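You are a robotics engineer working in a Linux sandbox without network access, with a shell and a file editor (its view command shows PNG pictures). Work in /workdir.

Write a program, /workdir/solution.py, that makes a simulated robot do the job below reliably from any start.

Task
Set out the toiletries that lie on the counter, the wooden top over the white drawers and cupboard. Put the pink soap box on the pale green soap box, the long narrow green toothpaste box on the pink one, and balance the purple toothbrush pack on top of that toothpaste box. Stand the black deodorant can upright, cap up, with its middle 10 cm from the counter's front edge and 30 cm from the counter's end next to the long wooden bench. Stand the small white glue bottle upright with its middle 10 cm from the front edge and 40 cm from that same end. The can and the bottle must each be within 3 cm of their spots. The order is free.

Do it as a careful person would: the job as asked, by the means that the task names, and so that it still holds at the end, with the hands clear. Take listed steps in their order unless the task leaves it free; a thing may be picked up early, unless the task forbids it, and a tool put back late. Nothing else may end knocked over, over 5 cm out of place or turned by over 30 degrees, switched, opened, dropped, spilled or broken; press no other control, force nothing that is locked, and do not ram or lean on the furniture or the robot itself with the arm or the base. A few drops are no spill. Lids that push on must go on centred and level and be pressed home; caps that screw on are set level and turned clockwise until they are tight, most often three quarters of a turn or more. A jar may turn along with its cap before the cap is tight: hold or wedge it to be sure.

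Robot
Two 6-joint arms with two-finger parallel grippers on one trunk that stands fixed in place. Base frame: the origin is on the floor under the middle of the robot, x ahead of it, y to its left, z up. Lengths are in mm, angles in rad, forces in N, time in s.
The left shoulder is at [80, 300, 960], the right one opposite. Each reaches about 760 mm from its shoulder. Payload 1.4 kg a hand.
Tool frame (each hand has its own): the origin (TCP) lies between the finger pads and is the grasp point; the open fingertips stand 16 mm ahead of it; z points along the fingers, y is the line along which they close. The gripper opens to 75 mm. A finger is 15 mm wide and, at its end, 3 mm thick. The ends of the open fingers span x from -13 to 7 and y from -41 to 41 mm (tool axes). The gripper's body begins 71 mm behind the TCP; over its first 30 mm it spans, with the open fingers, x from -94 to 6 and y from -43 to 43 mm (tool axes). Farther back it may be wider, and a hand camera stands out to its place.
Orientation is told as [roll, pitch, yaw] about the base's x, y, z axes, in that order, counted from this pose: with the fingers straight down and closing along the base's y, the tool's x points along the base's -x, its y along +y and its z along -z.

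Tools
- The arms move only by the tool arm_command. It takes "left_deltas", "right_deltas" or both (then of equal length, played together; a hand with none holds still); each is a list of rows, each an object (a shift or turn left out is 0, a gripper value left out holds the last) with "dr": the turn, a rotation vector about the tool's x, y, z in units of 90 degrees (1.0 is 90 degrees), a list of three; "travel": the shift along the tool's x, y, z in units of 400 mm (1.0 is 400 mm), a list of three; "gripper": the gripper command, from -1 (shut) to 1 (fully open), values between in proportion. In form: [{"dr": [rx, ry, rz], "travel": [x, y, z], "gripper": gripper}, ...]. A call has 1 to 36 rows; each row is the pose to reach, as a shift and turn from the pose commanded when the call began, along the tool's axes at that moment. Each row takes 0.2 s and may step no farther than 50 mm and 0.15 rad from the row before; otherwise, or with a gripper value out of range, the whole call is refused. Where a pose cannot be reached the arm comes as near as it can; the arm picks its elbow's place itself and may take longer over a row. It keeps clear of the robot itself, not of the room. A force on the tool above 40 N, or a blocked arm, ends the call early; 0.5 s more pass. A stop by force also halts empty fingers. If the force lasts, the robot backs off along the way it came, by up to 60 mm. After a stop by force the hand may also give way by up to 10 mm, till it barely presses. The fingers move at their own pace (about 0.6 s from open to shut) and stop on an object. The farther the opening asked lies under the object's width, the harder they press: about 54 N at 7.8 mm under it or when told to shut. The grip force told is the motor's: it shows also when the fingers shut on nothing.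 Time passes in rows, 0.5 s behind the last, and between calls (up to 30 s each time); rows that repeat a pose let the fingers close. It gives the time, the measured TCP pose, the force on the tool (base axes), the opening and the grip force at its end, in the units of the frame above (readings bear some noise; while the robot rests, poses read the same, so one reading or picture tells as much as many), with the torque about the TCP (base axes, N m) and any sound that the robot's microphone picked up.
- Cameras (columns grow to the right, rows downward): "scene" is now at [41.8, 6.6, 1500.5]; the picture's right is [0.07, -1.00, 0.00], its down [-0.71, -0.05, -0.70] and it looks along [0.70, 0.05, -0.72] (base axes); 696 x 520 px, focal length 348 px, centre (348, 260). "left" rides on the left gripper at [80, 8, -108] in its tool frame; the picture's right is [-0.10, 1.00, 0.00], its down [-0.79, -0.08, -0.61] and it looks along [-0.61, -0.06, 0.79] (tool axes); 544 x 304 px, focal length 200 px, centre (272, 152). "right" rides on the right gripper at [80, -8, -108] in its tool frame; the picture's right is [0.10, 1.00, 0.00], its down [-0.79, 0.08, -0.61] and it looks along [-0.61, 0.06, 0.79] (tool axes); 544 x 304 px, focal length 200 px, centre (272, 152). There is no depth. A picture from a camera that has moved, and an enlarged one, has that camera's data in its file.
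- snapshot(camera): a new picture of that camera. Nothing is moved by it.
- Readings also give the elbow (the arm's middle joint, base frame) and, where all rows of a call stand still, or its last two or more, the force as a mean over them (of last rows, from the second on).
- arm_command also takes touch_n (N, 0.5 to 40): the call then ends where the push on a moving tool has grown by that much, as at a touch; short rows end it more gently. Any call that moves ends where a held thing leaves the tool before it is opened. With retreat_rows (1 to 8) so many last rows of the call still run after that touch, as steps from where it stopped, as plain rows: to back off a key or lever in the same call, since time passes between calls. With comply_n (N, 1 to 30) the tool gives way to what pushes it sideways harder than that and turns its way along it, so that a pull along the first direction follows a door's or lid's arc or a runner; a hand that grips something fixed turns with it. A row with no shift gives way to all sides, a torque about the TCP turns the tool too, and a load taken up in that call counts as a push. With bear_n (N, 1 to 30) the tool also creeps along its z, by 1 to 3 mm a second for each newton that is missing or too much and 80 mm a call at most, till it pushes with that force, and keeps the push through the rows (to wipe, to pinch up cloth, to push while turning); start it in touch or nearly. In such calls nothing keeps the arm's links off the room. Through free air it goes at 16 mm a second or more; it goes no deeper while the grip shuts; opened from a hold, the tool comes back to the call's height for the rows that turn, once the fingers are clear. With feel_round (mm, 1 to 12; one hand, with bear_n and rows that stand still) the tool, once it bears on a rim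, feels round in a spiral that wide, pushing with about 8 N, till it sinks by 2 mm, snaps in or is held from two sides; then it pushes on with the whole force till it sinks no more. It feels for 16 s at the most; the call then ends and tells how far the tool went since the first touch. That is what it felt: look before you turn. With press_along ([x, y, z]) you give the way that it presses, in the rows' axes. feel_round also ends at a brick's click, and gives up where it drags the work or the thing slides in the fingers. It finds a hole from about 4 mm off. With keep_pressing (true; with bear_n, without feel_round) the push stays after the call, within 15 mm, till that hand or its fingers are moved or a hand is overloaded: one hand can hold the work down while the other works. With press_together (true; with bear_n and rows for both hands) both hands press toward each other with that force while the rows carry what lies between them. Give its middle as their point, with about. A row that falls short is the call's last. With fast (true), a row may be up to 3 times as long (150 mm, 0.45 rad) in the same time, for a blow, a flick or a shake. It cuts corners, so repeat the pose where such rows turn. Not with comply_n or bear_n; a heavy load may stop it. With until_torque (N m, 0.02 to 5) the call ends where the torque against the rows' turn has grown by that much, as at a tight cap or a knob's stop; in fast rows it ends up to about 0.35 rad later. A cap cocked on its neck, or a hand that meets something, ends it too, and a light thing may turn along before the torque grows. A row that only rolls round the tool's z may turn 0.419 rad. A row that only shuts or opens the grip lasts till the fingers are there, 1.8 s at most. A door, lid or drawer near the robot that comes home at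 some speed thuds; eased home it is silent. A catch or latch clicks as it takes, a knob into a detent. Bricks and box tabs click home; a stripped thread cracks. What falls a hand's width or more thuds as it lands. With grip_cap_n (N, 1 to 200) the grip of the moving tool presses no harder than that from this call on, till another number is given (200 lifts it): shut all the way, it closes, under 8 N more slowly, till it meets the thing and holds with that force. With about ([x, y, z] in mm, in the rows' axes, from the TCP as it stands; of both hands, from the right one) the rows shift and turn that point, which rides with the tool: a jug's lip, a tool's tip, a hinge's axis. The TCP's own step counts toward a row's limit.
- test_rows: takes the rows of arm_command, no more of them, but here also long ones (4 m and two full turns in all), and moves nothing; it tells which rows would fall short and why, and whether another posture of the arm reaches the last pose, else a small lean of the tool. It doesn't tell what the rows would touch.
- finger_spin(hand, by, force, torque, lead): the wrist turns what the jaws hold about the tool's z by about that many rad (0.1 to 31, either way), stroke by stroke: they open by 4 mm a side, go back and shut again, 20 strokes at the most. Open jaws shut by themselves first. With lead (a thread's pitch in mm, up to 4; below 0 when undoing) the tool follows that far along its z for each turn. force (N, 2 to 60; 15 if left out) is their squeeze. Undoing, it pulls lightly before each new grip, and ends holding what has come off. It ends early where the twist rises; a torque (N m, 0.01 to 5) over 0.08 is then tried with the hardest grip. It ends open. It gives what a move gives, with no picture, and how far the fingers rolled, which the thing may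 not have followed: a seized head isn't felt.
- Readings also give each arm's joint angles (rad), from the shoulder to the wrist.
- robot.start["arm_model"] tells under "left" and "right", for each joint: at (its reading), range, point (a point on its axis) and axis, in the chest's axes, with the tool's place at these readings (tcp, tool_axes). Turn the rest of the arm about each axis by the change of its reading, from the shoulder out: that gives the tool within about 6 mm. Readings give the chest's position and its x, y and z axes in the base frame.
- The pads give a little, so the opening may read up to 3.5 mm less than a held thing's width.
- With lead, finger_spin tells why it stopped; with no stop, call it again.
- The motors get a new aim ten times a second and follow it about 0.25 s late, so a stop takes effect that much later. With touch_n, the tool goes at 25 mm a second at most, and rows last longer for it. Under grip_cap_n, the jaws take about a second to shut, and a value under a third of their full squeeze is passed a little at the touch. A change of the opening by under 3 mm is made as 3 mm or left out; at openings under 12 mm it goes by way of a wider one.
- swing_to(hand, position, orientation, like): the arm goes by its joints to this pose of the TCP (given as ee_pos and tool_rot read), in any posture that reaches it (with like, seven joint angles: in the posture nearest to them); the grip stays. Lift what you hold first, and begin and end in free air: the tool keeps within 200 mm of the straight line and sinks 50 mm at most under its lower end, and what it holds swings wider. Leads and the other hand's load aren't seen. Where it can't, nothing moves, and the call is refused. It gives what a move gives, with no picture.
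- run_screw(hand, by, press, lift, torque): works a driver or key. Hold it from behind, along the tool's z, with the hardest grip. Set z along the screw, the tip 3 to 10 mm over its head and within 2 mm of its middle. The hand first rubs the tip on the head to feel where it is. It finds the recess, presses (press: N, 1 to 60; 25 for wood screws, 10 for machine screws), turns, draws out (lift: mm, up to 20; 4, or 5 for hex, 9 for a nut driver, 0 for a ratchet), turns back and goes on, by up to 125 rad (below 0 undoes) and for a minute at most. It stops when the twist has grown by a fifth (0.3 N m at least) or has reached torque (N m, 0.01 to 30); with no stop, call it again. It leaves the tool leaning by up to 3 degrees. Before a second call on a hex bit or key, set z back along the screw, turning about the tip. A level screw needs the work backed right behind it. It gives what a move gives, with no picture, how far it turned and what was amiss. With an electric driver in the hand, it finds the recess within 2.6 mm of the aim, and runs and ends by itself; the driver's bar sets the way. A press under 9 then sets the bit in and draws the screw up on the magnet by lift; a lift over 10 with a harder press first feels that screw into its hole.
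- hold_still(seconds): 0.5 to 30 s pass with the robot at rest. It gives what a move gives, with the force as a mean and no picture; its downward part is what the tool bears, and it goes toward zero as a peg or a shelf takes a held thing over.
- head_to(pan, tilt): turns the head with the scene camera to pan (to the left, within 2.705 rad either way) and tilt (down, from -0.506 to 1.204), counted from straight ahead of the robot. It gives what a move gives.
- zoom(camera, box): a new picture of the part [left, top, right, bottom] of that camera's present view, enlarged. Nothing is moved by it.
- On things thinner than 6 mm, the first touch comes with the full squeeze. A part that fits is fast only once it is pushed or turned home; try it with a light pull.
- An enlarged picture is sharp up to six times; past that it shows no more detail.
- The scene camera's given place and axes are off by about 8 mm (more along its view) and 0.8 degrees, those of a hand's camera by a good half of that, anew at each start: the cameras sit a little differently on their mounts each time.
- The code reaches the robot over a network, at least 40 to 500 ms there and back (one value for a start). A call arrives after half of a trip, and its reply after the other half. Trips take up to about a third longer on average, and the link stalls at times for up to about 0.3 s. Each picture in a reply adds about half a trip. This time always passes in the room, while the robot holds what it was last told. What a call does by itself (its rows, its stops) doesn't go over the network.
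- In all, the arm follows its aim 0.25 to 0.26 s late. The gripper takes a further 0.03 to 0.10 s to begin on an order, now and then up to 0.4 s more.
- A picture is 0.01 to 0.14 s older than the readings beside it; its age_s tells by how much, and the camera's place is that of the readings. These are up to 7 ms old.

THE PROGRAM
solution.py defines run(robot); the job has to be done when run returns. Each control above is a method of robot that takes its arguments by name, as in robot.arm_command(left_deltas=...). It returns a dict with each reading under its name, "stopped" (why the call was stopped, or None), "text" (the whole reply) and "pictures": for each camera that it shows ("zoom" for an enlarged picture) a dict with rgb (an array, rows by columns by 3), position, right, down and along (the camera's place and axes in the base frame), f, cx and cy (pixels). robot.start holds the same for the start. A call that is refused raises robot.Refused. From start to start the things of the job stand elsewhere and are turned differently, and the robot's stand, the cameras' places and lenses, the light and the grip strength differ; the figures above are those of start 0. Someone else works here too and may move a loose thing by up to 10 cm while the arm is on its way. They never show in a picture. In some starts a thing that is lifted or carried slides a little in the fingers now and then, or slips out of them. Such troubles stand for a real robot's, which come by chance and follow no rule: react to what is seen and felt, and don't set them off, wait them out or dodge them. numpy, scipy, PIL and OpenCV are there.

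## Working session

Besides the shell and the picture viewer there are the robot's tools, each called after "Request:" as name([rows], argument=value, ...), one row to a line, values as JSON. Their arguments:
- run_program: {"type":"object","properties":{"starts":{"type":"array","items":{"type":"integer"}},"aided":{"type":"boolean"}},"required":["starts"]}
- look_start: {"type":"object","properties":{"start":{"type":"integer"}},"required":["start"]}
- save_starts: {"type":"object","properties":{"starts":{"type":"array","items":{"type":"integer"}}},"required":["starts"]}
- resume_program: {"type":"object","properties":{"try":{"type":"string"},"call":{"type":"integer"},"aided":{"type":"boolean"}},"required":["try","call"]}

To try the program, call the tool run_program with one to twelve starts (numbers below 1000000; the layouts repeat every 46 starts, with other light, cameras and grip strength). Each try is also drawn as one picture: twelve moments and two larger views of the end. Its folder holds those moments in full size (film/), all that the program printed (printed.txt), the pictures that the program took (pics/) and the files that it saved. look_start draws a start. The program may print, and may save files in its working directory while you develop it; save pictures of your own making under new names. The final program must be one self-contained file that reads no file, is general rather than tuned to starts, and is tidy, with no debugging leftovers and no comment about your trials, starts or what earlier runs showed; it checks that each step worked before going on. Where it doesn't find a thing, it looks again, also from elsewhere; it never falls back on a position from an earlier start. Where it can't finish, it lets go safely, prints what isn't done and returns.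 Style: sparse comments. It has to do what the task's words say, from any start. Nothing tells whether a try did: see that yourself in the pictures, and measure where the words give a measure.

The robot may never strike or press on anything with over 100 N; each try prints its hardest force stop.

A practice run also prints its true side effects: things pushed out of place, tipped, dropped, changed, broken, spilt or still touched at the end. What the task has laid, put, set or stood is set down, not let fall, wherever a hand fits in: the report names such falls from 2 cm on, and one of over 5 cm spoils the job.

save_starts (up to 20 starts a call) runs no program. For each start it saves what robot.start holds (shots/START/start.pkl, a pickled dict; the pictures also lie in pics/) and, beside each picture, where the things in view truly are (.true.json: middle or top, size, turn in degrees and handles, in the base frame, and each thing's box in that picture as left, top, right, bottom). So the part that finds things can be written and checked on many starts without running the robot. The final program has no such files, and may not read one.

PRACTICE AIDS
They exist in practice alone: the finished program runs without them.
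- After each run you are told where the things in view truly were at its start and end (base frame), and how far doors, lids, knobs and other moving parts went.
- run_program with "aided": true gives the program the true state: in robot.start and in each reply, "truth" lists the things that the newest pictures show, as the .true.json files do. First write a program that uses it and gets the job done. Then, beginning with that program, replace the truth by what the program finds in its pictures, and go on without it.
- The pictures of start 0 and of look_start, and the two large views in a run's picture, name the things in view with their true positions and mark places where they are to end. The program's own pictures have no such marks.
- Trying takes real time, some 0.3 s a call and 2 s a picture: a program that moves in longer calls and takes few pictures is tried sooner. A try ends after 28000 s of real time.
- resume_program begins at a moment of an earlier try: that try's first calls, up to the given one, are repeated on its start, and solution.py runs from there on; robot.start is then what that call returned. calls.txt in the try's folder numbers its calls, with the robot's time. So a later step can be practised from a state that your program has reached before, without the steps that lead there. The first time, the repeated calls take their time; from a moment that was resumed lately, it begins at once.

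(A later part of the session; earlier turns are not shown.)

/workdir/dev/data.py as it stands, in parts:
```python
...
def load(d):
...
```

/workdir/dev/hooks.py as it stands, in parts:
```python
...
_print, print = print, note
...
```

Request:
run_program(starts=[22,2,95,97,98,99,100,101,102,104,105,106])

```text
start 22: the program ran to its end; ended at 519 s after 256 calls; force stops 0; side effects: toothbrush tipped; toothbrush on the floor; toothbrush was dropped, not set down; picture: runs/018_start22/film.png
truly, at the start (base frame, mm): soap box middle [477.0, 21.0, 915.0], turned -62.0 degrees; soap box middle [453.0, -186.0, 915.0], turned -13.0 degrees; toothpaste box middle [631.0, -274.0, 917.0], turned 82.0 degrees; toothbrush pack middle [717.0, -201.0, 907.0], turned -89.0 degrees; deodorant can middle [470.0, 278.0, 924.0], turned 180.0 degrees; counter top [668.0, 130.0, 900.0], turned 90.0 degrees; glue bottle middle [582.0, 183.0, 944.0], turned -105.0 degrees; deodorant cap middle [470.0, 328.0, 924.0], turned 180.0 degrees; glue cap middle [582.0, 183.0, 993.0], turned -105.0 degrees; orange juice bottle middle [580.0, 460.0, 1016.0], turned -100.0 degrees; drink can middle [540.0, 560.0, 957.0], turned -100.0 degrees; top drawer unit drawer middle [627.0, 430.0, 781.0], slid to 0.0 (shut 0.0, open 475.0); right stock cupboard door middle [427.0, -219.0, 511.0], turned to 0.0 degrees (shut 0.0, open 108.0); lid middle [580.0, 460.0, 1129.0], turned -100.0 degrees; second drawer unit drawer middle [627.0, 430.0, 637.0], slid to 0.0 (shut 0.0, open 475.0)
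truly, at the end (base frame, mm): soap box middle [452.0, -185.0, 946.0], turned -29.0 degrees; soap box middle [453.0, -186.0, 915.0], turned -13.0 degrees; toothpaste box middle [450.0, -185.0, 979.0], turned -30.0 degrees; toothbrush pack middle [213.0, -565.0, 7.0], turned 95.0 degrees; deodorant can middle [490.0, 337.0, 958.0], turned 174.0 degrees; counter top [668.0, 130.0, 900.0], turned 90.0 degrees; glue bottle middle [484.0, 231.0, 944.0], turned -83.0 degrees; deodorant cap middle [490.0, 337.0, 1008.0], turned 174.0 degrees; drink can middle [540.0, 560.0, 957.0], turned -100.0 degrees; lid middle [580.0, 460.0, 1129.0], turned -100.0 degrees; orange juice bottle middle [580.0, 460.0, 1016.0], turned -100.0 degrees
truly, parts that move: top drawer unit drawer slides from 0 (shut) to 475 (open) mm: 0 at the start, 0 to 0 on the way, 0 at the end; right stock cupboard door turns from 0 (shut) to 108 (open) degrees: 0 at the start, 0 to 0 on the way, 0 at the end; second drawer unit drawer slides from 0 (shut) to 475 (open) mm: 0 at the start, 0 to 0 on the way, 0 at the end; left stock cupboard door turns from 0 (shut) to 108 (open) degrees: 0 at the start, 0 to 0 on the way, 0 at the end; light switch rocker turns from -7 (shut) to 7 (open) degrees: 7 at the start, 7 to 7 on the way, 7 at the end
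can glue >paste pink paste >pack >pack pack [187:STOP stopped in row 3 (right hand): the held thing left the tool; the commanded pose is now the measured one] [187:stopped in row 3 (right hand): the held thing left the tool; the commanded pose is now the measured one] >pack [215:the toothbrush pack is not where it was seen] >pack [242:the toothbrush pack is not where it was seen] >pack [249:the toothbrush pack is not where it was seen] [256:Stopped, as there is no way forward. Not in place: toothbrush pack] real 961

start 2: the program ran to its end; ended at 460 s after 234 calls; force stops 0; side effects: toothbrush tipped; picture: runs/018_start2/film.png
truly, at the start (base frame, mm): soap box middle [495.0, -30.0, 915.0], turned -169.0 degrees; soap box middle [521.0, -161.0, 915.0], turned -158.0 degrees; toothpaste box middle [558.0, -288.0, 917.0], turned 21.0 degrees; toothbrush pack middle [732.0, -244.0, 907.0], turned -60.0 degrees; deodorant can middle [520.0, 228.0, 924.0], turned 180.0 degrees; glue bottle middle [662.0, 80.0, 944.0], turned -50.0 degrees; deodorant cap middle [520.0, 278.0, 924.0], turned 180.0 degrees; orange juice bottle middle [630.0, 410.0, 1016.0], turned -100.0 degrees; drink can middle [590.0, 510.0, 957.0], turned -100.0 degrees; top drawer unit drawer middle [677.0, 380.0, 781.0], slid to 0.0 (shut 0.0, open 475.0); lid middle [630.0, 410.0, 1129.0], turned -100.0 degrees; glue cap middle [662.0, 80.0, 993.0], turned -50.0 degrees; second drawer unit drawer middle [677.0, 380.0, 637.0], slid to 0.0 (shut 0.0, open 475.0); right stock cupboard door middle [477.0, -269.0, 511.0], turned to 0.0 degrees (shut 0.0, open 108.0)
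truly, at the end (base frame, mm): soap box middle [595.0, -100.0, 946.0], turned -160.0 degrees; soap box middle [593.0, -101.0, 915.0], turned -160.0 degrees; toothpaste box middle [596.0, -97.0, 979.0], turned 21.0 degrees; toothbrush pack middle [665.0, -162.0, 907.0], turned 20.0 degrees; deodorant can middle [543.0, 286.0, 958.0], turned 160.0 degrees; counter top [718.0, 80.0, 900.0], turned 90.0 degrees; glue bottle middle [537.0, 175.0, 944.0], turned 30.0 degrees; drink can middle [590.0, 510.0, 957.0], turned -100.0 degrees; deodorant cap middle [543.0, 286.0, 1008.0], turned 160.0 degrees
truly, parts that move: top drawer unit drawer slides from 0 (shut) to 475 (open) mm: 0 at the start, 0 to 0 on the way, 0 at the end; second drawer unit drawer slides from 0 (shut) to 475 (open) mm: 0 at the start, 0 to 0 on the way, 0 at the end; right stock cupboard door turns from 0 (shut) to 108 (open) degrees: 0 at the start, 0 to 0 on the way, 0 at the end; left stock cupboard door turns from 0 (shut) to 108 (open) degrees: 0 at the start, 0 to 0 on the way, 0 at the end; light switch rocker turns from -7 (shut) to 7 (open) degrees: 7 at the start, 7 to 7 on the way, 7 at the end
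can glue pink [91:the green soap box is not where it was seen] pink paste >pack pack [191:the grip on the toothbrush pack is wrong] pack [215:the toothpaste box is not where it was seen] [216:there is no place for the toothbrush pack] [217:there is no place for the toothbrush pack] [218:there is no place for the toothbrush pack] [219:there is no place for the toothbrush pack] [220:there is no place for the toothbrush pack] [221:there is no place for the toothbrush pack] [222:there is no place for the toothbrush pack] [223:there is no place for the toothbrush pack] [224:there is no place for the toothbrush pack] [225:there is no place for the toothbrush pack] [226:there is no place for the toothbrush pack] [227:there is no place for the toothbrush pack] [234:Stopped, as too many steps went wrong. Not in place: toothpaste box, toothbrush pack] real 859

start 95: the program ran to its end; ended at 398 s after 217 calls; force stops 0; side effects: none; picture: runs/018_start95/film.png
truly, at the start (base frame, mm): soap box middle [505.0, 63.0, 915.0], turned 6.0 degrees; soap box middle [529.0, -182.0, 915.0], turned 126.0 degrees; toothpaste box middle [499.0, -388.0, 917.0], turned 4.0 degrees; toothbrush pack middle [701.0, -117.0, 907.0], turned 136.0 degrees; deodorant can middle [520.0, 228.0, 924.0], turned 180.0 degrees; counter top [718.0, 80.0, 900.0], turned 90.0 degrees; glue bottle middle [659.0, 124.0, 944.0], turned 49.0 degrees; deodorant cap middle [520.0, 278.0, 924.0], turned 180.0 degrees; orange juice bottle middle [630.0, 410.0, 1016.0], turned -100.0 degrees; drink can middle [590.0, 510.0, 957.0], turned -100.0 degrees; top drawer unit drawer middle [677.0, 380.0, 781.0], slid to 0.0 (shut 0.0, open 475.0); glue cap middle [659.0, 124.0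, 993.0], turned 49.0 degrees; lid middle [630.0, 410.0, 1129.0], turned -100.0 degrees; second drawer unit drawer middle [677.0, 380.0, 637.0], slid to 0.0 (shut 0.0, open 475.0); right stock cupboard door middle [477.0, -269.0, 511.0], turned to 0.0 degrees (shut 0.0, open 108.0)
truly, at the end (base frame, mm): soap box middle [531.0, -181.0, 946.0], turned -55.0 degrees; soap box middle [529.0, -182.0, 915.0], turned 126.0 degrees; toothpaste box middle [530.0, -181.0, 979.0], turned -46.0 degrees; toothbrush pack middle [531.0, -180.0, 1003.0], turned 142.0 degrees; deodorant can middle [540.0, 289.0, 958.0], turned 164.0 degrees; counter top [718.0, 80.0, 900.0], turned 90.0 degrees; glue bottle middle [539.0, 187.0, 944.0], turned 90.0 degrees
truly, parts that move: top drawer unit drawer slides from 0 (shut) to 475 (open) mm: 0 at the start, 0 to 0 on the way, 0 at the end; second drawer unit drawer slides from 0 (shut) to 475 (open) mm: 0 at the start, 0 to 0 on the way, 0 at the end; right stock cupboard door turns from 0 (shut) to 108 (open) degrees: 0 at the start, 0 to 0 on the way, 0 at the end; left stock cupboard door turns from 0 (shut) to 108 (open) degrees: 0 at the start, 0 to 0 on the way, 0 at the end
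can glue >pack pink paste pack [181:the grip on the toothbrush pack is wrong] pack [217:All toiletries are set out.] real 728

start 97: the program ran to its end; ended at 501 s after 249 calls; force stops 0; side effects: none; picture: runs/018_start97/film.png
truly, at the start (base frame, mm): soap box middle [435.0, 0.0, 915.0], turned 5.0 degrees; soap box middle [458.0, -224.0, 915.0], turned 109.0 degrees; toothpaste box middle [556.0, -187.0, 917.0], turned -90.0 degrees; toothbrush pack middle [668.0, -80.0, 907.0], turned -96.0 degrees; deodorant can middle [470.0, 278.0, 924.0], turned 180.0 degrees; counter top [668.0, 130.0, 900.0], turned 90.0 degrees; glue bottle middle [594.0, 143.0, 944.0], turned 75.0 degrees; deodorant cap middle [470.0, 328.0, 924.0], turned 180.0 degrees; orange juice bottle middle [580.0, 460.0, 1016.0], turned -100.0 degrees; glue cap middle [594.0, 143.0, 993.0], turned 74.0 degrees; drink can middle [540.0, 560.0, 957.0], turned -100.0 degrees; top drawer unit drawer middle [627.0, 430.0, 781.0], slid to 0.0 (shut 0.0, open 475.0); lid middle [580.0, 460.0, 1129.0], turned -100.0 degrees; right stock cupboard door middle [427.0, -219.0, 511.0], turned to 0.0 degrees (shut 0.0, open 108.0); second drawer unit drawer middle [627.0, 430.0, 637.0], slid to 0.0 (shut 0.0, open 475.0); left stock cupboard door middle [427.0, 79.0, 511.0], turned to 0.0 degrees (shut 0.0, open 108.0)
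truly, at the end (base frame, mm): soap box middle [460.0, -223.0, 946.0], turned -63.0 degrees; soap box middle [458.0, -224.0, 915.0], turned 109.0 degrees; toothpaste box middle [462.0, -222.0, 979.0], turned 140.0 degrees; toothbrush pack middle [463.0, -219.0, 1003.0], turned 140.0 degrees; deodorant can middle [490.0, 345.0, 958.0], turned 174.0 degrees; counter top [668.0, 130.0, 900.0], turned 90.0 degrees; glue bottle middle [482.0, 241.0, 944.0], turned 36.0 degrees; deodorant cap middle [490.0, 345.0, 1008.0], turned 174.0 degrees; drink can middle [540.0, 560.0, 957.0], turned -100.0 degrees; orange juice bottle middle [580.0, 460.0, 1016.0], turned -100.0 degrees; lid middle [580.0, 460.0, 1129.0], turned -100.0 degrees; glue cap middle [482.0, 241.0, 993.0], turned 36.0 degrees
truly, parts that move: top drawer unit drawer slides from 0 (shut) to 475 (open) mm: 0 at the start, 0 to 0 on the way, 0 at the end; right stock cupboard door turns from 0 (shut) to 108 (open) degrees: 0 at the start, 0 to 0 on the way, 0 at the end; second drawer unit drawer slides from 0 (shut) to 475 (open) mm: 0 at the start, 0 to 0 on the way, 0 at the end; left stock cupboard door turns from 0 (shut) to 108 (open) degrees: 0 at the start, 0 to 0 on the way, 0 at the end; light switch rocker turns from -7 (shut) to 7 (open) degrees: 7 at the start, 7 to 7 on the way, 7 at the end
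can glue pink [85:the pink soap box is not where it was seen] >pack >pack pink paste [170:the right arm fell short] paste pack [214:the grip on the toothbrush pack is wrong] pack [249:All toiletries are set out.] real 820

start 98: the program ran to its end; ended at 363 s after 203 calls; force stops 0; side effects: none; picture: runs/018_start98/film.png
truly, at the start (base frame, mm): soap box middle [418.0, 35.0, 915.0], turned -69.0 degrees; soap box middle [414.0, -103.0, 915.0], turned 116.0 degrees; toothpaste box middle [412.0, -322.0, 917.0], turned 65.0 degrees; toothbrush pack middle [620.0, -167.0, 907.0], turned 127.0 degrees; deodorant can middle [420.0, 228.0, 924.0], turned -180.0 degrees; counter top [618.0, 80.0, 900.0], turned 90.0 degrees; glue bottle middle [536.0, 104.0, 944.0], turned -54.0 degrees; glue cap middle [536.0, 104.0, 993.0], turned -54.0 degrees; orange juice bottle middle [530.0, 410.0, 1016.0], turned -100.0 degrees; top drawer unit drawer middle [577.0, 380.0, 781.0], slid to 0.0 (shut 0.0, open 475.0); drink can middle [490.0, 510.0, 957.0], turned -100.0 degrees; lid middle [530.0, 410.0, 1129.0], turned -100.0 degrees; right stock cupboard door middle [377.0, -269.0, 511.0], turned to 0.0 degrees (shut 0.0, open 108.0); second drawer unit drawer middle [577.0, 380.0, 637.0], slid to 0.0 (shut 0.0, open 475.0); left stock cupboard door middle [377.0, 29.0, 511.0], turned to 0.0 degrees (shut 0.0, open 108.0)
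truly, at the end (base frame, mm): soap box middle [415.0, -104.0, 946.0], turned -64.0 degrees; soap box middle [414.0, -103.0, 915.0], turned 116.0 degrees; toothpaste box middle [417.0, -104.0, 979.0], turned 86.0 degrees; toothbrush pack middle [421.0, -93.0, 1003.0], turned -93.0 degrees; deodorant can middle [436.0, 298.0, 958.0], turned 166.0 degrees; counter top [618.0, 80.0, 900.0], turned 90.0 degrees; glue bottle middle [436.0, 189.0, 944.0], turned -11.0 degrees; drink can middle [490.0, 510.0, 957.0], turned -100.0 degrees; deodorant cap middle [436.0, 298.0, 1008.0], turned 166.0 degrees; orange juice bottle middle [530.0, 410.0, 1016.0], turned -100.0 degrees; lid middle [530.0, 410.0, 1129.0], turned -100.0 degrees; glue cap middle [436.0, 189.0, 993.0], turned -11.0 degrees
truly, parts that move: top drawer unit drawer slides from 0 (shut) to 475 (open) mm: 0 at the start, 0 to 0 on the way, 0 at the end; right stock cupboard door turns from 0 (shut) to 108 (open) degrees: 0 at the start, 0 to 0 on the way, 0 at the end; second drawer unit drawer slides from 0 (shut) to 475 (open) mm: 0 at the start, 0 to 0 on the way, 0 at the end; left stock cupboard door turns from 0 (shut) to 108 (open) degrees: 0 at the start, 0 to 0 on the way, 0 at the end; light switch rocker turns from -7 (shut) to 7 (open) degrees: 7 at the start, 7 to 7 on the way, 7 at the end
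can glue >pack pink paste pack [166:the grip on the toothbrush pack is wrong] pack [203:All toiletries are set out.] real 674

start 99: the program ran to its end; ended at 420 s after 226 calls; force stops 0; side effects: none; picture: runs/018_start99/film.png
truly, at the start (base frame, mm): soap box middle [445.0, 47.0, 915.0], turned -147.0 degrees; soap box middle [485.0, -138.0, 915.0], turned -175.0 degrees; toothpaste box middle [570.0, -353.0, 917.0], turned -137.0 degrees; toothbrush pack middle [703.0, -191.0, 907.0], turned 156.0 degrees; deodorant can middle [470.0, 228.0, 924.0], turned 180.0 degrees; glue bottle middle [619.0, 90.0, 944.0], turned 26.0 degrees; deodorant cap middle [470.0, 278.0, 924.0], turned 180.0 degrees; orange juice bottle middle [580.0, 410.0, 1016.0], turned -100.0 degrees; drink can middle [540.0, 510.0, 957.0], turned -100.0 degrees; top drawer unit drawer middle [627.0, 380.0, 781.0], slid to 0.0 (shut 0.0, open 475.0); lid middle [580.0, 410.0, 1129.0], turned -100.0 degrees; glue cap middle [619.0, 90.0, 993.0], turned 26.0 degrees; right stock cupboard door middle [427.0, -269.0, 511.0], turned to 0.0 degrees (shut 0.0, open 108.0); second drawer unit drawer middle [627.0, 380.0, 637.0], slid to 0.0 (shut 0.0, open 475.0)
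truly, at the end (base frame, mm): soap box middle [485.0, -138.0, 946.0], turned -175.0 degrees; soap box middle [485.0, -138.0, 915.0], turned -175.0 degrees; toothpaste box middle [486.0, -137.0, 979.0], turned -175.0 degrees; toothbrush pack middle [489.0, -136.0, 1003.0], turned -175.0 degrees; deodorant can middle [493.0, 287.0, 958.0], turned 163.0 degrees; counter top [668.0, 80.0, 900.0], turned 90.0 degrees; glue bottle middle [489.0, 175.0, 944.0], turned 72.0 degrees; drink can middle [540.0, 510.0, 957.0], turned -100.0 degrees; deodorant cap middle [493.0, 287.0, 1008.0], turned 163.0 degrees; orange juice bottle middle [580.0, 410.0, 1016.0], turned -100.0 degrees; lid middle [580.0, 410.0, 1129.0], turned -100.0 degrees
truly, parts that move: top drawer unit drawer slides from 0 (shut) to 475 (open) mm: 0 at the start, 0 to 0 on the way, 0 at the end; right stock cupboard door turns from 0 (shut) to 108 (open) degrees: 0 at the start, 0 to 0 on the way, 0 at the end; second drawer unit drawer slides from 0 (shut) to 475 (open) mm: 0 at the start, 0 to 0 on the way, 0 at the end; light switch rocker turns from -7 (shut) to 7 (open) degrees: 7 at the start, 7 to 7 on the way, 7 at the end; left stock cupboard door turns from 0 (shut) to 108 (open) degrees: 0 at the start, 0 to 0 on the way, 0 at the end
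can [35:the glue bottle is not where it was seen] can glue [72:the left arm fell short] glue >pack pink [133:the pink soap box is not where it was seen] pink [141:the right arm fell short] pink paste pack [226:All toiletries are set out.] real 765

start 100: the program ran to its end; ended at 354 s after 194 calls; force stops 0; side effects: none; picture: runs/018_start100/film.png
truly, at the start (base frame, mm): soap box middle [488.0, -42.0, 915.0], turned -95.0 degrees; soap box middle [422.0, -209.0, 915.0], turned 84.0 degrees; toothpaste box middle [501.0, -186.0, 917.0], turned 82.0 degrees; toothbrush pack middle [632.0, -158.0, 907.0], turned -106.0 degrees; deodorant can middle [470.0, 278.0, 924.0], turned 180.0 degrees; counter top [668.0, 130.0, 900.0], turned 90.0 degrees; glue bottle middle [600.0, 310.0, 944.0], turned -10.0 degrees; deodorant cap middle [470.0, 328.0, 924.0], turned 180.0 degrees; glue cap middle [600.0, 310.0, 993.0], turned -10.0 degrees; orange juice bottle middle [580.0, 460.0, 1016.0], turned -100.0 degrees; drink can middle [540.0, 560.0, 957.0], turned -100.0 degrees; top drawer unit drawer middle [627.0, 430.0, 781.0], slid to 0.0 (shut 0.0, open 475.0); right stock cupboard door middle [427.0, -219.0, 511.0], turned to 0.0 degrees (shut 0.0, open 108.0); lid middle [580.0, 460.0, 1129.0], turned -100.0 degrees; second drawer unit drawer middle [627.0, 430.0, 637.0], slid to 0.0 (shut 0.0, open 475.0)
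truly, at the end (base frame, mm): soap box middle [424.0, -211.0, 946.0], turned -96.0 degrees; soap box middle [422.0, -209.0, 915.0], turned 84.0 degrees; toothpaste box middle [424.0, -211.0, 979.0], turned 77.0 degrees; toothbrush pack middle [423.0, -208.0, 1003.0], turned -103.0 degrees; deodorant can middle [488.0, 339.0, 958.0], turned 171.0 degrees; counter top [668.0, 130.0, 900.0], turned 90.0 degrees; glue bottle middle [485.0, 240.0, 944.0], turned -20.0 degrees; deodorant cap middle [488.0, 339.0, 1008.0], turned 171.0 degrees; drink can middle [540.0, 560.0, 957.0], turned -100.0 degrees; lid middle [580.0, 460.0, 1129.0], turned -100.0 degrees; orange juice bottle middle [580.0, 460.0, 1016.0], turned -100.0 degrees; glue cap middle [485.0, 240.0, 993.0], turned -20.0 degrees
truly, parts that move: top drawer unit drawer slides from 0 (shut) to 475 (open) mm: 0 at the start, 0 to 0 on the way, 0 at the end; right stock cupboard door turns from 0 (shut) to 108 (open) degrees: 0 at the start, 0 to 0 on the way, 0 at the end; second drawer unit drawer slides from 0 (shut) to 475 (open) mm: 0 at the start, 0 to 0 on the way, 0 at the end; left stock cupboard door turns from 0 (shut) to 108 (open) degrees: 0 at the start, 0 to 0 on the way, 0 at the end
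can glue >paste pink >pack paste pack [194:All toiletries are set out.] real 649

start 101: the program ran to its end; ended at 377 s after 170 calls; force stops 0; side effects: none; picture: runs/018_start101/film.png
truly, at the start (base frame, mm): soap box middle [528.0, -15.0, 915.0], turned -46.0 degrees; soap box middle [481.0, -270.0, 915.0], turned -112.0 degrees; toothpaste box middle [522.0, -383.0, 917.0], turned -165.0 degrees; toothbrush pack middle [716.0, -219.0, 907.0], turned 137.0 degrees; deodorant can middle [520.0, 228.0, 924.0], turned 180.0 degrees; counter top [718.0, 80.0, 900.0], turned 90.0 degrees; glue bottle middle [654.0, 155.0, 944.0], turned 113.0 degrees; deodorant cap middle [520.0, 278.0, 924.0], turned 180.0 degrees; orange juice bottle middle [630.0, 410.0, 1016.0], turned -100.0 degrees; drink can middle [590.0, 510.0, 957.0], turned -100.0 degrees; top drawer unit drawer middle [677.0, 380.0, 781.0], slid to 0.0 (shut 0.0, open 475.0); glue cap middle [654.0, 155.0, 993.0], turned 112.0 degrees; lid middle [630.0, 410.0, 1129.0], turned -100.0 degrees; second drawer unit drawer middle [677.0, 380.0, 637.0], slid to 0.0 (shut 0.0, open 475.0); right stock cupboard door middle [477.0, -269.0, 511.0], turned to 0.0 degrees (shut 0.0, open 108.0)
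truly, at the end (base frame, mm): soap box middle [513.0, -41.0, 915.0], turned -26.0 degrees; soap box middle [481.0, -270.0, 915.0], turned -112.0 degrees; toothpaste box middle [522.0, -383.0, 917.0], turned -165.0 degrees; toothbrush pack middle [675.0, -269.0, 907.0], turned 151.0 degrees; deodorant can middle [538.0, 290.0, 958.0], turned 162.0 degrees; counter top [718.0, 80.0, 900.0], turned 90.0 degrees; glue bottle middle [537.0, 190.0, 944.0], turned 169.0 degrees; drink can middle [590.0, 510.0, 957.0], turned -100.0 degrees; deodorant cap middle [538.0, 290.0, 1008.0], turned 162.0 degrees
truly, parts that move: top drawer unit drawer slides from 0 (shut) to 475 (open) mm: 0 at the start, 0 to 0 on the way, 0 at the end; second drawer unit drawer slides from 0 (shut) to 475 (open) mm: 0 at the start, 0 to 0 on the way, 0 at the end; right stock cupboard door turns from 0 (shut) to 108 (open) degrees: 0 at the start, 0 to 0 on the way, 0 at the end; left stock cupboard door turns from 0 (shut) to 108 (open) degrees: 0 at the start, 0 to 0 on the way, 0 at the end
can glue >pink >pack [104:the right arm fell short] pink [111:the right arm fell short] [112:the right arm fell short] pink [119:the right arm fell short] [120:the right arm fell short] pink [127:the right arm fell short] [128:the right arm fell short] pink [135:the right arm fell short] [136:the right arm fell short] pink [143:the right arm fell short] [144:the right arm fell short] pink [151:the right arm fell short] [152:the right arm fell short] pink [159:the right arm fell short] [160:the right arm fell short] pink [167:the right arm fell short] [170:Stopped, as too many steps went wrong. Not in place: pink soap box, toothpaste box, toothbrush pack] real 663

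start 102: the program ran to its end; ended at 346 s after 202 calls; force stops 0; side effects: none; picture: runs/018_start102/film.png
truly, at the start (base frame, mm): soap box middle [494.0, 124.0, 915.0], turned 30.0 degrees; soap box middle [478.0, -130.0, 915.0], turned 179.0 degrees; toothpaste box middle [617.0, -261.0, 917.0], turned -2.0 degrees; toothbrush pack middle [743.0, -63.0, 907.0], turned 36.0 degrees; deodorant can middle [520.0, 328.0, 924.0], turned 180.0 degrees; counter top [718.0, 180.0, 900.0], turned 90.0 degrees; glue bottle middle [646.0, 326.0, 944.0], turned -128.0 degrees; deodorant cap middle [520.0, 378.0, 924.0], turned 180.0 degrees; glue cap middle [646.0, 326.0, 993.0], turned -128.0 degrees; orange juice bottle middle [630.0, 510.0, 1016.0], turned -100.0 degrees; top drawer unit drawer middle [677.0, 480.0, 781.0], slid to 0.0 (shut 0.0, open 475.0); drink can middle [590.0, 610.0, 957.0], turned -100.0 degrees; lid middle [630.0, 510.0, 1129.0], turned -100.0 degrees; right stock cupboard door middle [477.0, -169.0, 511.0], turned to 0.0 degrees (shut 0.0, open 108.0); second drawer unit drawer middle [677.0, 480.0, 637.0], slid to 0.0 (shut 0.0, open 475.0); left stock cupboard door middle [477.0, 129.0, 511.0], turned to 0.0 degrees (shut 0.0, open 108.0)
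truly, at the end (base frame, mm): soap box middle [479.0, -131.0, 946.0], turned -2.0 degrees; soap box middle [478.0, -130.0, 915.0], turned 179.0 degrees; toothpaste box middle [478.0, -131.0, 979.0], turned -2.0 degrees; toothbrush pack middle [479.0, -130.0, 1003.0], turned 5.0 degrees; deodorant can middle [536.0, 390.0, 958.0], turned -176.0 degrees; counter top [718.0, 180.0, 900.0], turned 90.0 degrees; glue bottle middle [538.0, 289.0, 944.0], turned -131.0 degrees; deodorant cap middle [536.0, 390.0, 1008.0], turned -176.0 degrees
truly, parts that move: top drawer unit drawer slides from 0 (shut) to 475 (open) mm: 0 at the start, 0 to 0 on the way, 0 at the end; right stock cupboard door turns from 0 (shut) to 108 (open) degrees: 0 at the start, 0 to 0 on the way, 0 at the end; second drawer unit drawer slides from 0 (shut) to 475 (open) mm: 0 at the start, 0 to 0 on the way, 0 at the end; left stock cupboard door turns from 0 (shut) to 108 (open) degrees: 0 at the start, 0 to 0 on the way, 0 at the end
can glue >pack >pack pink [115:the pink soap box is not where it was seen] pink paste pack [202:All toiletries are set out.] real 646

start 104: the program ran to its end; ended at 185 s after 117 calls; force stops 0; side effects: none; picture: runs/018_start104/film.png
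truly, at the start (base frame, mm): soap box middle [512.0, 0.0, 915.0], turned -177.0 degrees; soap box middle [504.0, -86.0, 915.0], turned 176.0 degrees; toothpaste box middle [508.0, -238.0, 917.0], turned -159.0 degrees; toothbrush pack middle [642.0, -243.0, 907.0], turned -80.0 degrees; deodorant can middle [520.0, 278.0, 924.0], turned 180.0 degrees; counter top [718.0, 130.0, 900.0], turned 90.0 degrees; glue bottle middle [657.0, 274.0, 944.0], turned -43.0 degrees; glue cap middle [657.0, 274.0, 993.0], turned -43.0 degrees; orange juice bottle middle [630.0, 460.0, 1016.0], turned -100.0 degrees; top drawer unit drawer middle [677.0, 430.0, 781.0], slid to 0.0 (shut 0.0, open 475.0); drink can middle [590.0, 560.0, 957.0], turned -100.0 degrees; lid middle [630.0, 460.0, 1129.0], turned -100.0 degrees; second drawer unit drawer middle [677.0, 430.0, 637.0], slid to 0.0 (shut 0.0, open 475.0); right stock cupboard door middle [477.0, -219.0, 511.0], turned to 0.0 degrees (shut 0.0, open 108.0); left stock cupboard door middle [477.0, 79.0, 511.0], turned to 0.0 degrees (shut 0.0, open 108.0)
truly, at the end (base frame, mm): soap box middle [495.0, -10.0, 915.0], turned -179.0 degrees; soap box middle [504.0, -86.0, 915.0], turned 176.0 degrees; toothpaste box middle [508.0, -238.0, 917.0], turned -159.0 degrees; toothbrush pack middle [642.0, -243.0, 907.0], turned -80.0 degrees; deodorant can middle [538.0, 336.0, 958.0], turned 115.0 degrees; counter top [718.0, 130.0, 900.0], turned 90.0 degrees; glue bottle middle [541.0, 232.0, 944.0], turned -30.0 degrees; deodorant cap middle [538.0, 336.0, 1008.0], turned 115.0 degrees; drink can middle [590.0, 560.0, 957.0], turned -100.0 degrees
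truly, parts that move: top drawer unit drawer slides from 0 (shut) to 475 (open) mm: 0 at the start, 0 to 0 on the way, 0 at the end; second drawer unit drawer slides from 0 (shut) to 475 (open) mm: 0 at the start, 0 to 0 on the way, 0 at the end; right stock cupboard door turns from 0 (shut) to 108 (open) degrees: 0 at the start, 0 to 0 on the way, 0 at the end; left stock cupboard door turns from 0 (shut) to 108 (open) degrees: 0 at the start, 0 to 0 on the way, 0 at the end
can glue pink [94:there is no place for the pink soap box] [95:there is no place for the pink soap box] [96:there is no place for the pink soap box] [97:there is no place for the pink soap box] [98:there is no place for the pink soap box] [99:there is no place for the pink soap box] [100:there is no place for the pink soap box] [101:there is no place for the pink soap box] [102:there is no place for the pink soap box] [103:there is no place for the pink soap box] [104:there is no place for the pink soap box] [105:there is no place for the pink soap box] [106:there is no place for the pink soap box] [107:there is no place for the pink soap box] [108:there is no place for the pink soap box] [109:there is no place for the pink soap box] [110:there is no place for the pink soap box] [111:there is no place for the pink soap box] [112:STOP stopped in row 1 (right hand): the held thing left the tool; the commanded pose is now the measured one] [117:Stopped, as too many steps went wrong. Not in place: pink soap box, toothpaste box, toothbrush pack] real 383

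start 105: the program ran to its end; ended at 444 s after 242 calls; force stops 0; side effects: none; picture: runs/018_start105/film.png
truly, at the start (base frame, mm): soap box middle [428.0, 64.0, 915.0], turned -20.0 degrees; soap box middle [389.0, -152.0, 915.0], turned -110.0 degrees; toothpaste box middle [497.0, -325.0, 917.0], turned 90.0 degrees; toothbrush pack middle [613.0, -159.0, 907.0], turned 59.0 degrees; deodorant can middle [420.0, 228.0, 924.0], turned 180.0 degrees; counter top [618.0, 80.0, 900.0], turned 90.0 degrees; glue cap middle [536.0, 291.0, 993.0], turned 173.0 degrees; orange juice bottle middle [530.0, 410.0, 1016.0], turned -100.0 degrees; top drawer unit drawer middle [577.0, 380.0, 781.0], slid to 0.0 (shut 0.0, open 475.0); drink can middle [490.0, 510.0, 957.0], turned -100.0 degrees; lid middle [530.0, 410.0, 1129.0], turned -100.0 degrees; second drawer unit drawer middle [577.0, 380.0, 637.0], slid to 0.0 (shut 0.0, open 475.0); right stock cupboard door middle [377.0, -269.0, 511.0], turned to 0.0 degrees (shut 0.0, open 108.0); left stock cupboard door middle [377.0, 29.0, 511.0], turned to 0.0 degrees (shut 0.0, open 108.0)
truly, at the end (base frame, mm): soap box middle [394.0, -153.0, 946.0], turned 70.0 degrees; soap box middle [389.0, -152.0, 915.0], turned -110.0 degrees; toothpaste box middle [394.0, -154.0, 979.0], turned 70.0 degrees; toothbrush pack middle [393.0, -157.0, 1003.0], turned 70.0 degrees; deodorant can middle [438.0, 289.0, 958.0], turned 162.0 degrees; counter top [618.0, 80.0, 900.0], turned 90.0 degrees; glue bottle middle [442.0, 188.0, 944.0], turned 157.0 degrees; drink can middle [490.0, 510.0, 957.0], turned -100.0 degrees; deodorant cap middle [438.0, 289.0, 1008.0], turned 162.0 degrees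; lid middle [530.0, 410.0, 1129.0], turned -100.0 degrees; orange juice bottle middle [530.0, 410.0, 1016.0], turned -100.0 degrees
truly, parts that move: top drawer unit drawer slides from 0 (shut) to 475 (open) mm: 0 at the start, 0 to 0 on the way, 0 at the end; second drawer unit drawer slides from 0 (shut) to 475 (open) mm: 0 at the start, 0 to 0 on the way, 0 at the end; right stock cupboard door turns from 0 (shut) to 108 (open) degrees: 0 at the start, 0 to 0 on the way, 0 at the end; left stock cupboard door turns from 0 (shut) to 108 (open) degrees: 0 at the start, 0 to 0 on the way, 0 at the end; light switch rocker turns from -7 (shut) to 7 (open) degrees: 7 at the start, 7 to 7 on the way, 7 at the end
can glue pink paste [111:the toothpaste box is not where it was seen] paste pack [159:the grip on the toothbrush pack is wrong] pack [167:the toothpaste box is not where it was seen] pack [188:the grip on the toothbrush pack is wrong] pack [208:the grip on the toothbrush pack is wrong] pack [242:All toiletries are set out.] real 743

start 106: the program ran to its end; ended at 414 s after 210 calls; force stops 0; side effects: none; picture: runs/018_start106/film.png
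truly, at the start (base frame, mm): soap box middle [415.0, 68.0, 915.0], turned 93.0 degrees; soap box middle [453.0, -119.0, 915.0], turned -9.0 degrees; toothpaste box middle [556.0, -316.0, 917.0], turned 107.0 degrees; toothbrush pack middle [642.0, -103.0, 907.0], turned -51.0 degrees; deodorant can middle [470.0, 278.0, 924.0], turned 180.0 degrees; counter top [668.0, 130.0, 900.0], turned 90.0 degrees; glue bottle middle [577.0, 220.0, 944.0], turned -76.0 degrees; deodorant cap middle [470.0, 328.0, 924.0], turned 180.0 degrees; glue cap middle [577.0, 220.0, 993.0], turned -76.0 degrees; orange juice bottle middle [580.0, 460.0, 1016.0], turned -100.0 degrees; drink can middle [540.0, 560.0, 957.0], turned -100.0 degrees; top drawer unit drawer middle [627.0, 430.0, 781.0], slid to 0.0 (shut 0.0, open 475.0); right stock cupboard door middle [427.0, -219.0, 511.0], turned to 0.0 degrees (shut 0.0, open 108.0); lid middle [580.0, 460.0, 1129.0], turned -100.0 degrees; second drawer unit drawer middle [627.0, 430.0, 637.0], slid to 0.0 (shut 0.0, open 475.0)
truly, at the end (base frame, mm): soap box middle [455.0, -118.0, 946.0], turned -9.0 degrees; soap box middle [453.0, -119.0, 915.0], turned -9.0 degrees; toothpaste box middle [454.0, -117.0, 979.0], turned -10.0 degrees; toothbrush pack middle [455.0, -120.0, 1003.0], turned -12.0 degrees; deodorant can middle [491.0, 338.0, 958.0], turned 170.0 degrees; counter top [668.0, 130.0, 900.0], turned 90.0 degrees; glue bottle middle [486.0, 231.0, 944.0], turned -4.0 degrees; deodorant cap middle [491.0, 338.0, 1008.0], turned 170.0 degrees; drink can middle [540.0, 560.0, 957.0], turned -100.0 degrees; lid middle [580.0, 460.0, 1129.0], turned -100.0 degrees; orange juice bottle middle [580.0, 460.0, 1016.0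], turned -100.0 degrees; glue cap middle [486.0, 231.0, 993.0], turned -4.0 degrees
truly, parts that move: top drawer unit drawer slides from 0 (shut) to 475 (open) mm: 0 at the start, 0 to 0 on the way, 0 at the end; right stock cupboard door turns from 0 (shut) to 108 (open) degrees: 0 at the start, 0 to 0 on the way, 0 at the end; second drawer unit drawer slides from 0 (shut) to 475 (open) mm: 0 at the start, 0 to 0 on the way, 0 at the end; left stock cupboard door turns from 0 (shut) to 108 (open) degrees: 0 at the start, 0 to 0 on the way, 0 at the end; light switch rocker turns from -7 (shut) to 7 (open) degrees: 7 at the start, 7 to 7 on the way, 7 at the end
can glue pink paste [110:the right arm fell short] >paste paste pack [175:the grip on the toothbrush pack is wrong] pack [210:All toiletries are set out.] real 733
```

```bash
cd /workdir && cat > dev/lg.py <<'E'
import pickle,sys,numpy as np
d,h,a,b=sys.argv[1],sys.argv[2],int(sys.argv[3]),int(sys.argv[4])
L=pickle.load(open(f'runs/{d}/log.pkl','rb'))
for i in range(a-1,b):
    n,k,r=L[i]
    if n=='arm_command':
        q=np.degrees(r[h+'_joint angles']).round(1)[[0,1,3,4,5,6]]
        print(i+1,r['time_s'],k or '',r[h+'_ee_pos'],np.degrees(r[h+'_tool_rot']).round(1),q,'F',r[h+'_wrist_force'],r[h+'_gripper_width'],[l for l in r['text'].split('\n') if ':' not in l[:22] or 'note' in l[:22] or 'reach' in l])
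E
python dev/lg.py 018_start101 right 96 120 | cut -c1-330; grep -n "" runs/018_start101/notes.txt | sed -n '48,66p' | cut -c1-220
```

```text
96 169.0  [551.0, -457.4, 1022.9] [-37.9 -21.8  54.3] [-14.5  20.9  80.8  35.4  87.1 -60.1] F [2.0, 0.1, 1.0] 0.7 ["right joints allow a turn about the tool's z of: [3.142, -0.873]"]
97 172.2  [681.2, -210.7, 961.1] [-48.6  -2.5 104.2] [ 11.1  41.5  70.5  19.5  86.1 -90.2] F [-9.3, -1.5, -1.3] 0.7 ["right joints allow a turn about the tool's z of: [3.665, -0.349]"]
99 174.2  [703.5, -200.9, 936.4] [-50.1  -9.1 104.1] [ 10.3  48.   65.1  16.7  81.3 -85.4] F [-5.9, -0.9, 0.4] 0.7 ["right joints allow a turn about the tool's z of: [3.491, -0.524]"]
101 176.0  [724.2, -194.8, 919.2] [-49.9  -9.2 104.3] [ 10.5  55.3  55.5  19.3  81.2 -85.3] F [-10.8, -1.5, -1.0] 0.7 ["right joints allow a turn about the tool's z of: [1.047, -0.524]"]
102 179.4  [669.4, -256.6, 917.7] [-50.9  -9.  104.9] [  4.3  39.1  85.3   5.5  76.2 -89.7] F [7.3, 1.4, 0.1] 0.7 ["right joints allow a turn about the tool's z of: [3.665, -0.349]"]
103 181.6  [670.5, -255.1, 954.6] [-50.2  -9.2 104.7] [  4.5  37.1  79.3  14.2  76.4 -89.5] F [-3.8, 0.1, -2.8] 0.7 ["right joints allow a turn about the tool's z of: [3.665, -0.349]"]
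104 185.8  [428.4, -551.2, 1013.7] [-26.5 -32.1  21.6] [-33.2   9.   95.   35.9  82.5 -44.3] F [6.9, -3.7, 1.9] 0.7 ["right joints allow a turn about the tool's z of: [2.967, -1.222]"]
105 189.8  [157.7, -532.5, 1083.0] [ -0.3 -30.6 -66.3] [-67.2 -18.4  98.4  69.4  89.8  -0.8] F [3.6, -2.7, 4.0] 0.7 ["right joints allow a turn about the tool's z of: [2.269, -2.094]"]
108 196.8 {'grip_cap_n': 20} [156.4, -532.4, 1082.6] [ -0.2 -30.5 -66.6] [-67.5 -18.4  98.4  69.5  89.7  -0.8] F [1.3, -0.9, 0.3] 75.1 ["right joints allow a turn about the tool's z of: [2.269, -2.094]"]
109 200.0  [337.9, -490.1, 1074.6] [  1.2 -28.9 -54.5] [-32.2   0.9  83.6  68.   99.4  19.7] F [-3.4, 1.2, -2.8] 75.1 ["right joints allow a turn about the tool's z of: [1.745, -2.443]"]
110 203.2  [491.8, -303.9, 1061.6] [  3.4 -32.1 -42.4] [  3.4  22.   61.4  70.6 109.8  40.2] F [-3.7, -1.1, -2.7] 75.1 ["right joints allow a turn about the tool's z of: [1.222, -2.793]"]
111 206.4  [488.7, -14.4, 1005.4] [  7.2 -35.2 -30.2] [ 39.   46.   36.5  75.8 119.4  61.2] F [-8.8, -8.7, -5.4] 75.1 ["right joints allow a turn about the tool's z of: [0.873, -0.349]"]
112 209.8  [489.4, -313.8, 1023.8] [  1.6 -30.6 -42. ] [  2.1  20.9  71.4  63.5 109.5  39.4] F [5.8, 1.5, 2.7] 75.1 ["right joints allow a turn about the tool's z of: [1.396, -2.793]"]
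113 212.9  [327.2, -498.8, 1052.8] [  2.1 -29.3 -54.8] [-35.1  -2.1  92.   61.7  97.5  17.2] F [-1.5, 0.2, -1.6] 75.1 ["right joints allow a turn about the tool's z of: [1.745, -2.443]"]
114 215.7  [160.5, -529.5, 1078.9] [  0.6 -31.5 -66.2] [-66.9 -19.9 100.7  67.7  89.   -0.6] F [4.0, -1.8, 3.9] 75.1 ["right joints allow a turn about the tool's z of: [2.269, -2.094]"]
116 220.1 {'grip_cap_n': 20} [159.6, -529.0, 1078.3] [  0.6 -31.5 -66.2] [-67.  -20.  100.9  67.7  89.   -0.7] F [2.2, -1.5, 2.7] 75.1 ["right joints allow a turn about the tool's z of: [2.269, -2.094]"]
117 223.4  [337.2, -486.5, 1072.2] [  2.3 -29.7 -54.2] [-32.2  -0.9  86.3  66.   98.6  19.2] F [-4.9, 2.4, -4.4] 75.1 ["right joints allow a turn about the tool's z of: [1.745, -2.443]"]
118 226.6  [490.1, -300.5, 1058.0] [  3.7 -31.9 -42.1] [  3.7  21.2  63.4  69.3 109.5  40.2] F [-8.7, -1.3, -5.6] 75.1 ["right joints allow a turn about the tool's z of: [1.222, -2.793]"]
119 229.8  [489.2, -14.3, 1006.4] [  7.2 -35.1 -29.8] [ 38.9  46.3  35.8  76.2 119.1  60.8] F [-9.6, -9.4, -5.4] 75.1 ["right joints allow a turn about the tool's z of: [0.873, -0.175]"]
120 233.2  [486.0, -313.5, 1025.3] [  1.6 -30.3 -41.7] [  2.   20.4  71.7  64.  109.2  39.1] F [7.4, 0.5, 4.5] 75.1 ["right joints allow a turn about the tool's z of: [1.396, -2.793]"]
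48:[103]   glide 45 x 1 left [3.  2.9 8.1] F [-3.8  0.1 -2.8]
49:[104] Trying again: the right arm fell short
50:[107] survey green:0.96 paste:0.85 juice:0.56 drink:0.61 can:0.65 glue:0.71 pink:0.84 pack:0.91[12.7  9.   0. ]  
51:[107] FETCH pink right cost 5.6 tilt 39 lean 0 q [35 41 64 50 28 56] [2.4 0.  7.3]
52:[111] Trying again: the right arm fell short
53:[112] Trying again: the right arm fell short
54:[115] survey green:0.96 paste:0.87 juice:0.57 drink:0.61 can:0.65 glue:0.71 pink:0.83 pack:0.90  
55:[115] FETCH pink right cost 5.6 tilt 39 lean 0 q [35 41 64 50 28 56] [1.8 0.  7.3]
56:[119] Trying again: the right arm fell short
57:[120] Trying again: the right arm fell short
58:[123] survey green:0.96 paste:0.88 juice:0.56 drink:0.62 can:0.65 glue:0.75 pink:0.84 pack:0.91  
59:[123] FETCH pink right cost 5.6 tilt 41 lean 0 q [35 40 66 48 30 56] [2.  0.  7.1]
60:[127] Trying again: the right arm fell short
61:[128] Trying again: the right arm fell short
62:[131] survey green:0.96 paste:0.86 juice:0.57 drink:0.62 can:0.66 glue:0.76 pink:0.83 pack:0.90  
63:[131] FETCH pink right cost 5.6 tilt 40 lean 0 q [35 40 65 49 28 56] [3.  0.  7.3]
64:[135] Trying again: the right arm fell short
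65:[136] Trying again: the right arm fell short
66:[139] survey green:0.96 paste:0.87 juice:0.57 drink:0.60 can:0.65 glue:0.73 pink:0.83 pack:0.90  
```

```bash
cd /workdir && grep -n "FETCH pink" -A14 runs/018_start104/notes.txt | cut -c1-220; python dev/lg.py 018_start104 right 88 95 | cut -c1-200; echo; grep -n "FETCH pack" -A16 runs/018_start2/notes.txt | cut -c1-220 | head -60
```

```text
36:[78] FETCH pink right cost 9.5 tilt 35 lean 0 q [37 44 58 46 18 29] [ 2.5 -0.   7.6]
37-[83] look r d [-9.  16.2  7.4  1.  -3.2  2.6] counter:1.00/89 green:1.00/88 pink:0.94/73 pack:1.00/17 paste:0.98/36 can:1.00/34 glue:0.91/49
38-[86]   glide 40 x 3 left [ 0.2 -1.3 -1.3] F [-3.4 -3.9 -0.6]
39-[87] look r d [ 0.2  0.5 -0.9 -0.  -0.   0.2] counter:1.00/92 green:0.99/111 pink:1.00/80 pack:1.00/16 paste:1.00/41 can:1.00/11 glue:0.92/60
40-[90]   glide 38 x 3 left [-2.2  1.9  1. ] F [9.  8.  1.5]
41-[91] look r d [ 1.   1.1 -0.7 -0.2 -0.   0.1] counter:0.99/119 green:0.92/121 pink:0.96/78 pack:1.00/6 paste:1.00/23 glue:0.93/41
42-[92]   grip 63.3 16.4
43-[93]   glide 60 x 1 left [-1.8 -0.  11.1] F [-0.1 -0.6 -2.9]
44-[94] held pink moved [ 7.3 -1.8 -6.9] [  0.4 -12.1   0.4] [ 0.6 91. ] w 64.2
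45-[94] Trying again: there is no place for the pink soap box
46-[95] survey green:0.00 pack:0.30 paste:0.00 juice:0.50 drink:0.59 can:0.51 glue:0.89  
47-[95] Trying again: there is no place for the pink soap box
48-[96] survey green:0.00 pack:0.28 paste:0.00 juice:0.50 drink:0.59 can:0.49 glue:0.83  
49-[96] Trying again: there is no place for the pink soap box
50-[97] survey green:0.00 pack:0.28 paste:0.00 juice:0.50 drink:0.58 can:0.53 glue:0.82  
88 147.5  [516.6, -11.1, 914.7] [ -0.8 -31.    1.6] [ 35.4  48.1  53.4  52.4 107.4  29.9] F [1.0, 2.3, 2.7] 75.0 ["right joints allow a turn about the tool's z of: [1.571, -2.618]"]
89 148.7  [517.1, -8.3, 911.6] [ -1.1 -30.8   1.9] [ 35.6  49.1  52.2  52.9 107.5  30. ] F [-11.4, -9.6, -3.3] 75.0 ["right joints allow a turn about the tool's z of: [1.571, -2.618]"]
90 149.8  [521.2, -10.5, 915.6] [ -1.  -31.7   1.1] [ 35.3  49.   51.8  52.7 108.1  30.3] F [9.0, 8.0, 1.5] 75.0 ["right joints allow a turn about the tool's z of: [1.571, -2.618]"]
92 152.2 {'grip_cap_n': 20} [521.1, -9.8, 915.9] [ -1.  -31.7   1.1] [ 35.4  49.   51.7  52.8 108.1  30.3] F [-1.6, -1.0, 0.9] 63.3 ["right joints allow a turn about the tool's z of: [1.571, -2.618]"]
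93 154.6  [500.5, -10.9, 960.4] [ -1.9 -30.7   1.6] [ 36.7  46.9  44.8  63.4 108.7  31.5] F [-0.1, -0.6, -2.9] 64.2 ["right joints allow a turn about the tool's z of: [1.396, -2.618]"]

89:[177] FETCH pack right cost 6.5 tilt 49 lean 0 q [ 5 49 55 39 36 41] [-5.  -0.  12.3]
90-[181] look r d [-5.5  1.1  2.7  1.6  1.5 -0. ] counter:1.00/88 pack:0.91/35
91-[184]   glide 46 x 3 left [0.5 1.  0.5] F [-1.2  0.  -1.8]
92-[185] look r d [-0.3 -0.7 -1.6 -0.1  0.1 -0.2] counter:1.00/81 pack:1.00/28
93-[188]   glide 20 x 3 left [-0.3 -0.5  1.8] F [10.5  3.   0.4]
94-[189] look r d [ 0.8  0.9 -0.9  0.2  0.   0.1] counter:1.00/71 pack:1.00/39
95-[190]   grip 34.7 9.2
96-[191] Trying again: the grip on the toothbrush pack is wrong
97-[192]   glide 45 x 1 left [ 1.4 -2.9  1.1] F [ 5.8 -0.4 -1. ]
98-[195] survey juice:0.53 drink:0.64 can:0.92 glue:0.84 green:0.79 pink:0.67 paste:0.87 pack:0.78  
99:[195] FETCH pack right cost 6.4 tilt 49 lean 0 q [ 6 47 59 34 38 40] [ 0.9 -0.  12.3]
100-[199] look r d [-0.2 -1.2  2.6 -0.3 -0.2  0.1] counter:1.00/86 pack:0.94/32
101-[202] look r d [ 0.5  0.7 -2.2  0.1  0.2 -0.1] counter:1.00/79 pack:1.00/30
102-[205]   glide 20 x 3 left [-2.9 -1.   0.1] F [8.1 1.  1.1]
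103-[206] look r d [-0.7 -0.7  0.2  0.1 -0.  -0.1] counter:0.99/73 pack:0.98/40
104-[207]   grip 19.7 10.6
105-[208]   glide 60 x 1 left [ 5.7 -0.2  5.4] F [ 4.1  0.3 -0.8]
106-[209] held pack moved [-4.9 -1.3 -4.3] [ 0.3  0.9 -0.3] [ 0.6 36. ] w 19.7
107-[211] held pack moved [-0.7  0.5 -0.6] [0.9 2.1 0.8] [ 0.7 29. ] w 19.7
108-[211] look r d [ 1.2  0.2  0.4 -2.7 -1.5  0.4] counter:1.00/56
109-[214]   glide 39 x 3 left [2.4 1.3 4.4] F [-4.4 -1.2 -1.8]
110-[215] held pack moved [-0.   0.2 -0.1] [0.8 1.9 0.6] [ 1. 23.] w 19.7
111-[215] look r d [-0.6 10.1  0.2  0.1  0.  -0.7] counter:1.00/38 can:1.00/2 glue:0.83/6 pink:0.57/7 paste:0.08/23
112-[215] Trying again: the toothpaste box is not where it was seen
113-[216] survey juice:0.54 drink:0.65 can:0.92 glue:0.85 green:0.79 pink:0.61 MISSING ['paste']
114-[216] Trying again: there is no place for the toothbrush pack
115-[217] survey juice:0.54 drink:0.63 can:0.93 glue:0.83 green:0.80 pink:0.62 MISSING ['paste']
```

```bash
cd /workdir && cat > dev/mo.py <<'E'
import sys,cv2,glob,numpy as np
d=sys.argv[1];ims=[]
for k in sys.argv[2:]:
    for f in sorted(glob.glob(f'runs/{d}/v{k}*.jpg')):
        im=cv2.imread(f);ims.append(cv2.resize(im,(680,380)) if im.shape[0]<400 else cv2.resize(im[40:429],(680,380)))
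while len(ims)%2: ims.append(ims[0]*0)
cv2.imwrite('/tmp/m.jpg',np.vstack([np.hstack(ims[i:i+2]) for i in range(0,len(ims),2)]),[1,85])
E
python dev/mo.py 018_start104 091 094 095; cp /tmp/m.jpg /tmp/m1.jpg; python dev/mo.py 018_start2 206 209 211_look 215 216
```

```text
(no output)
```

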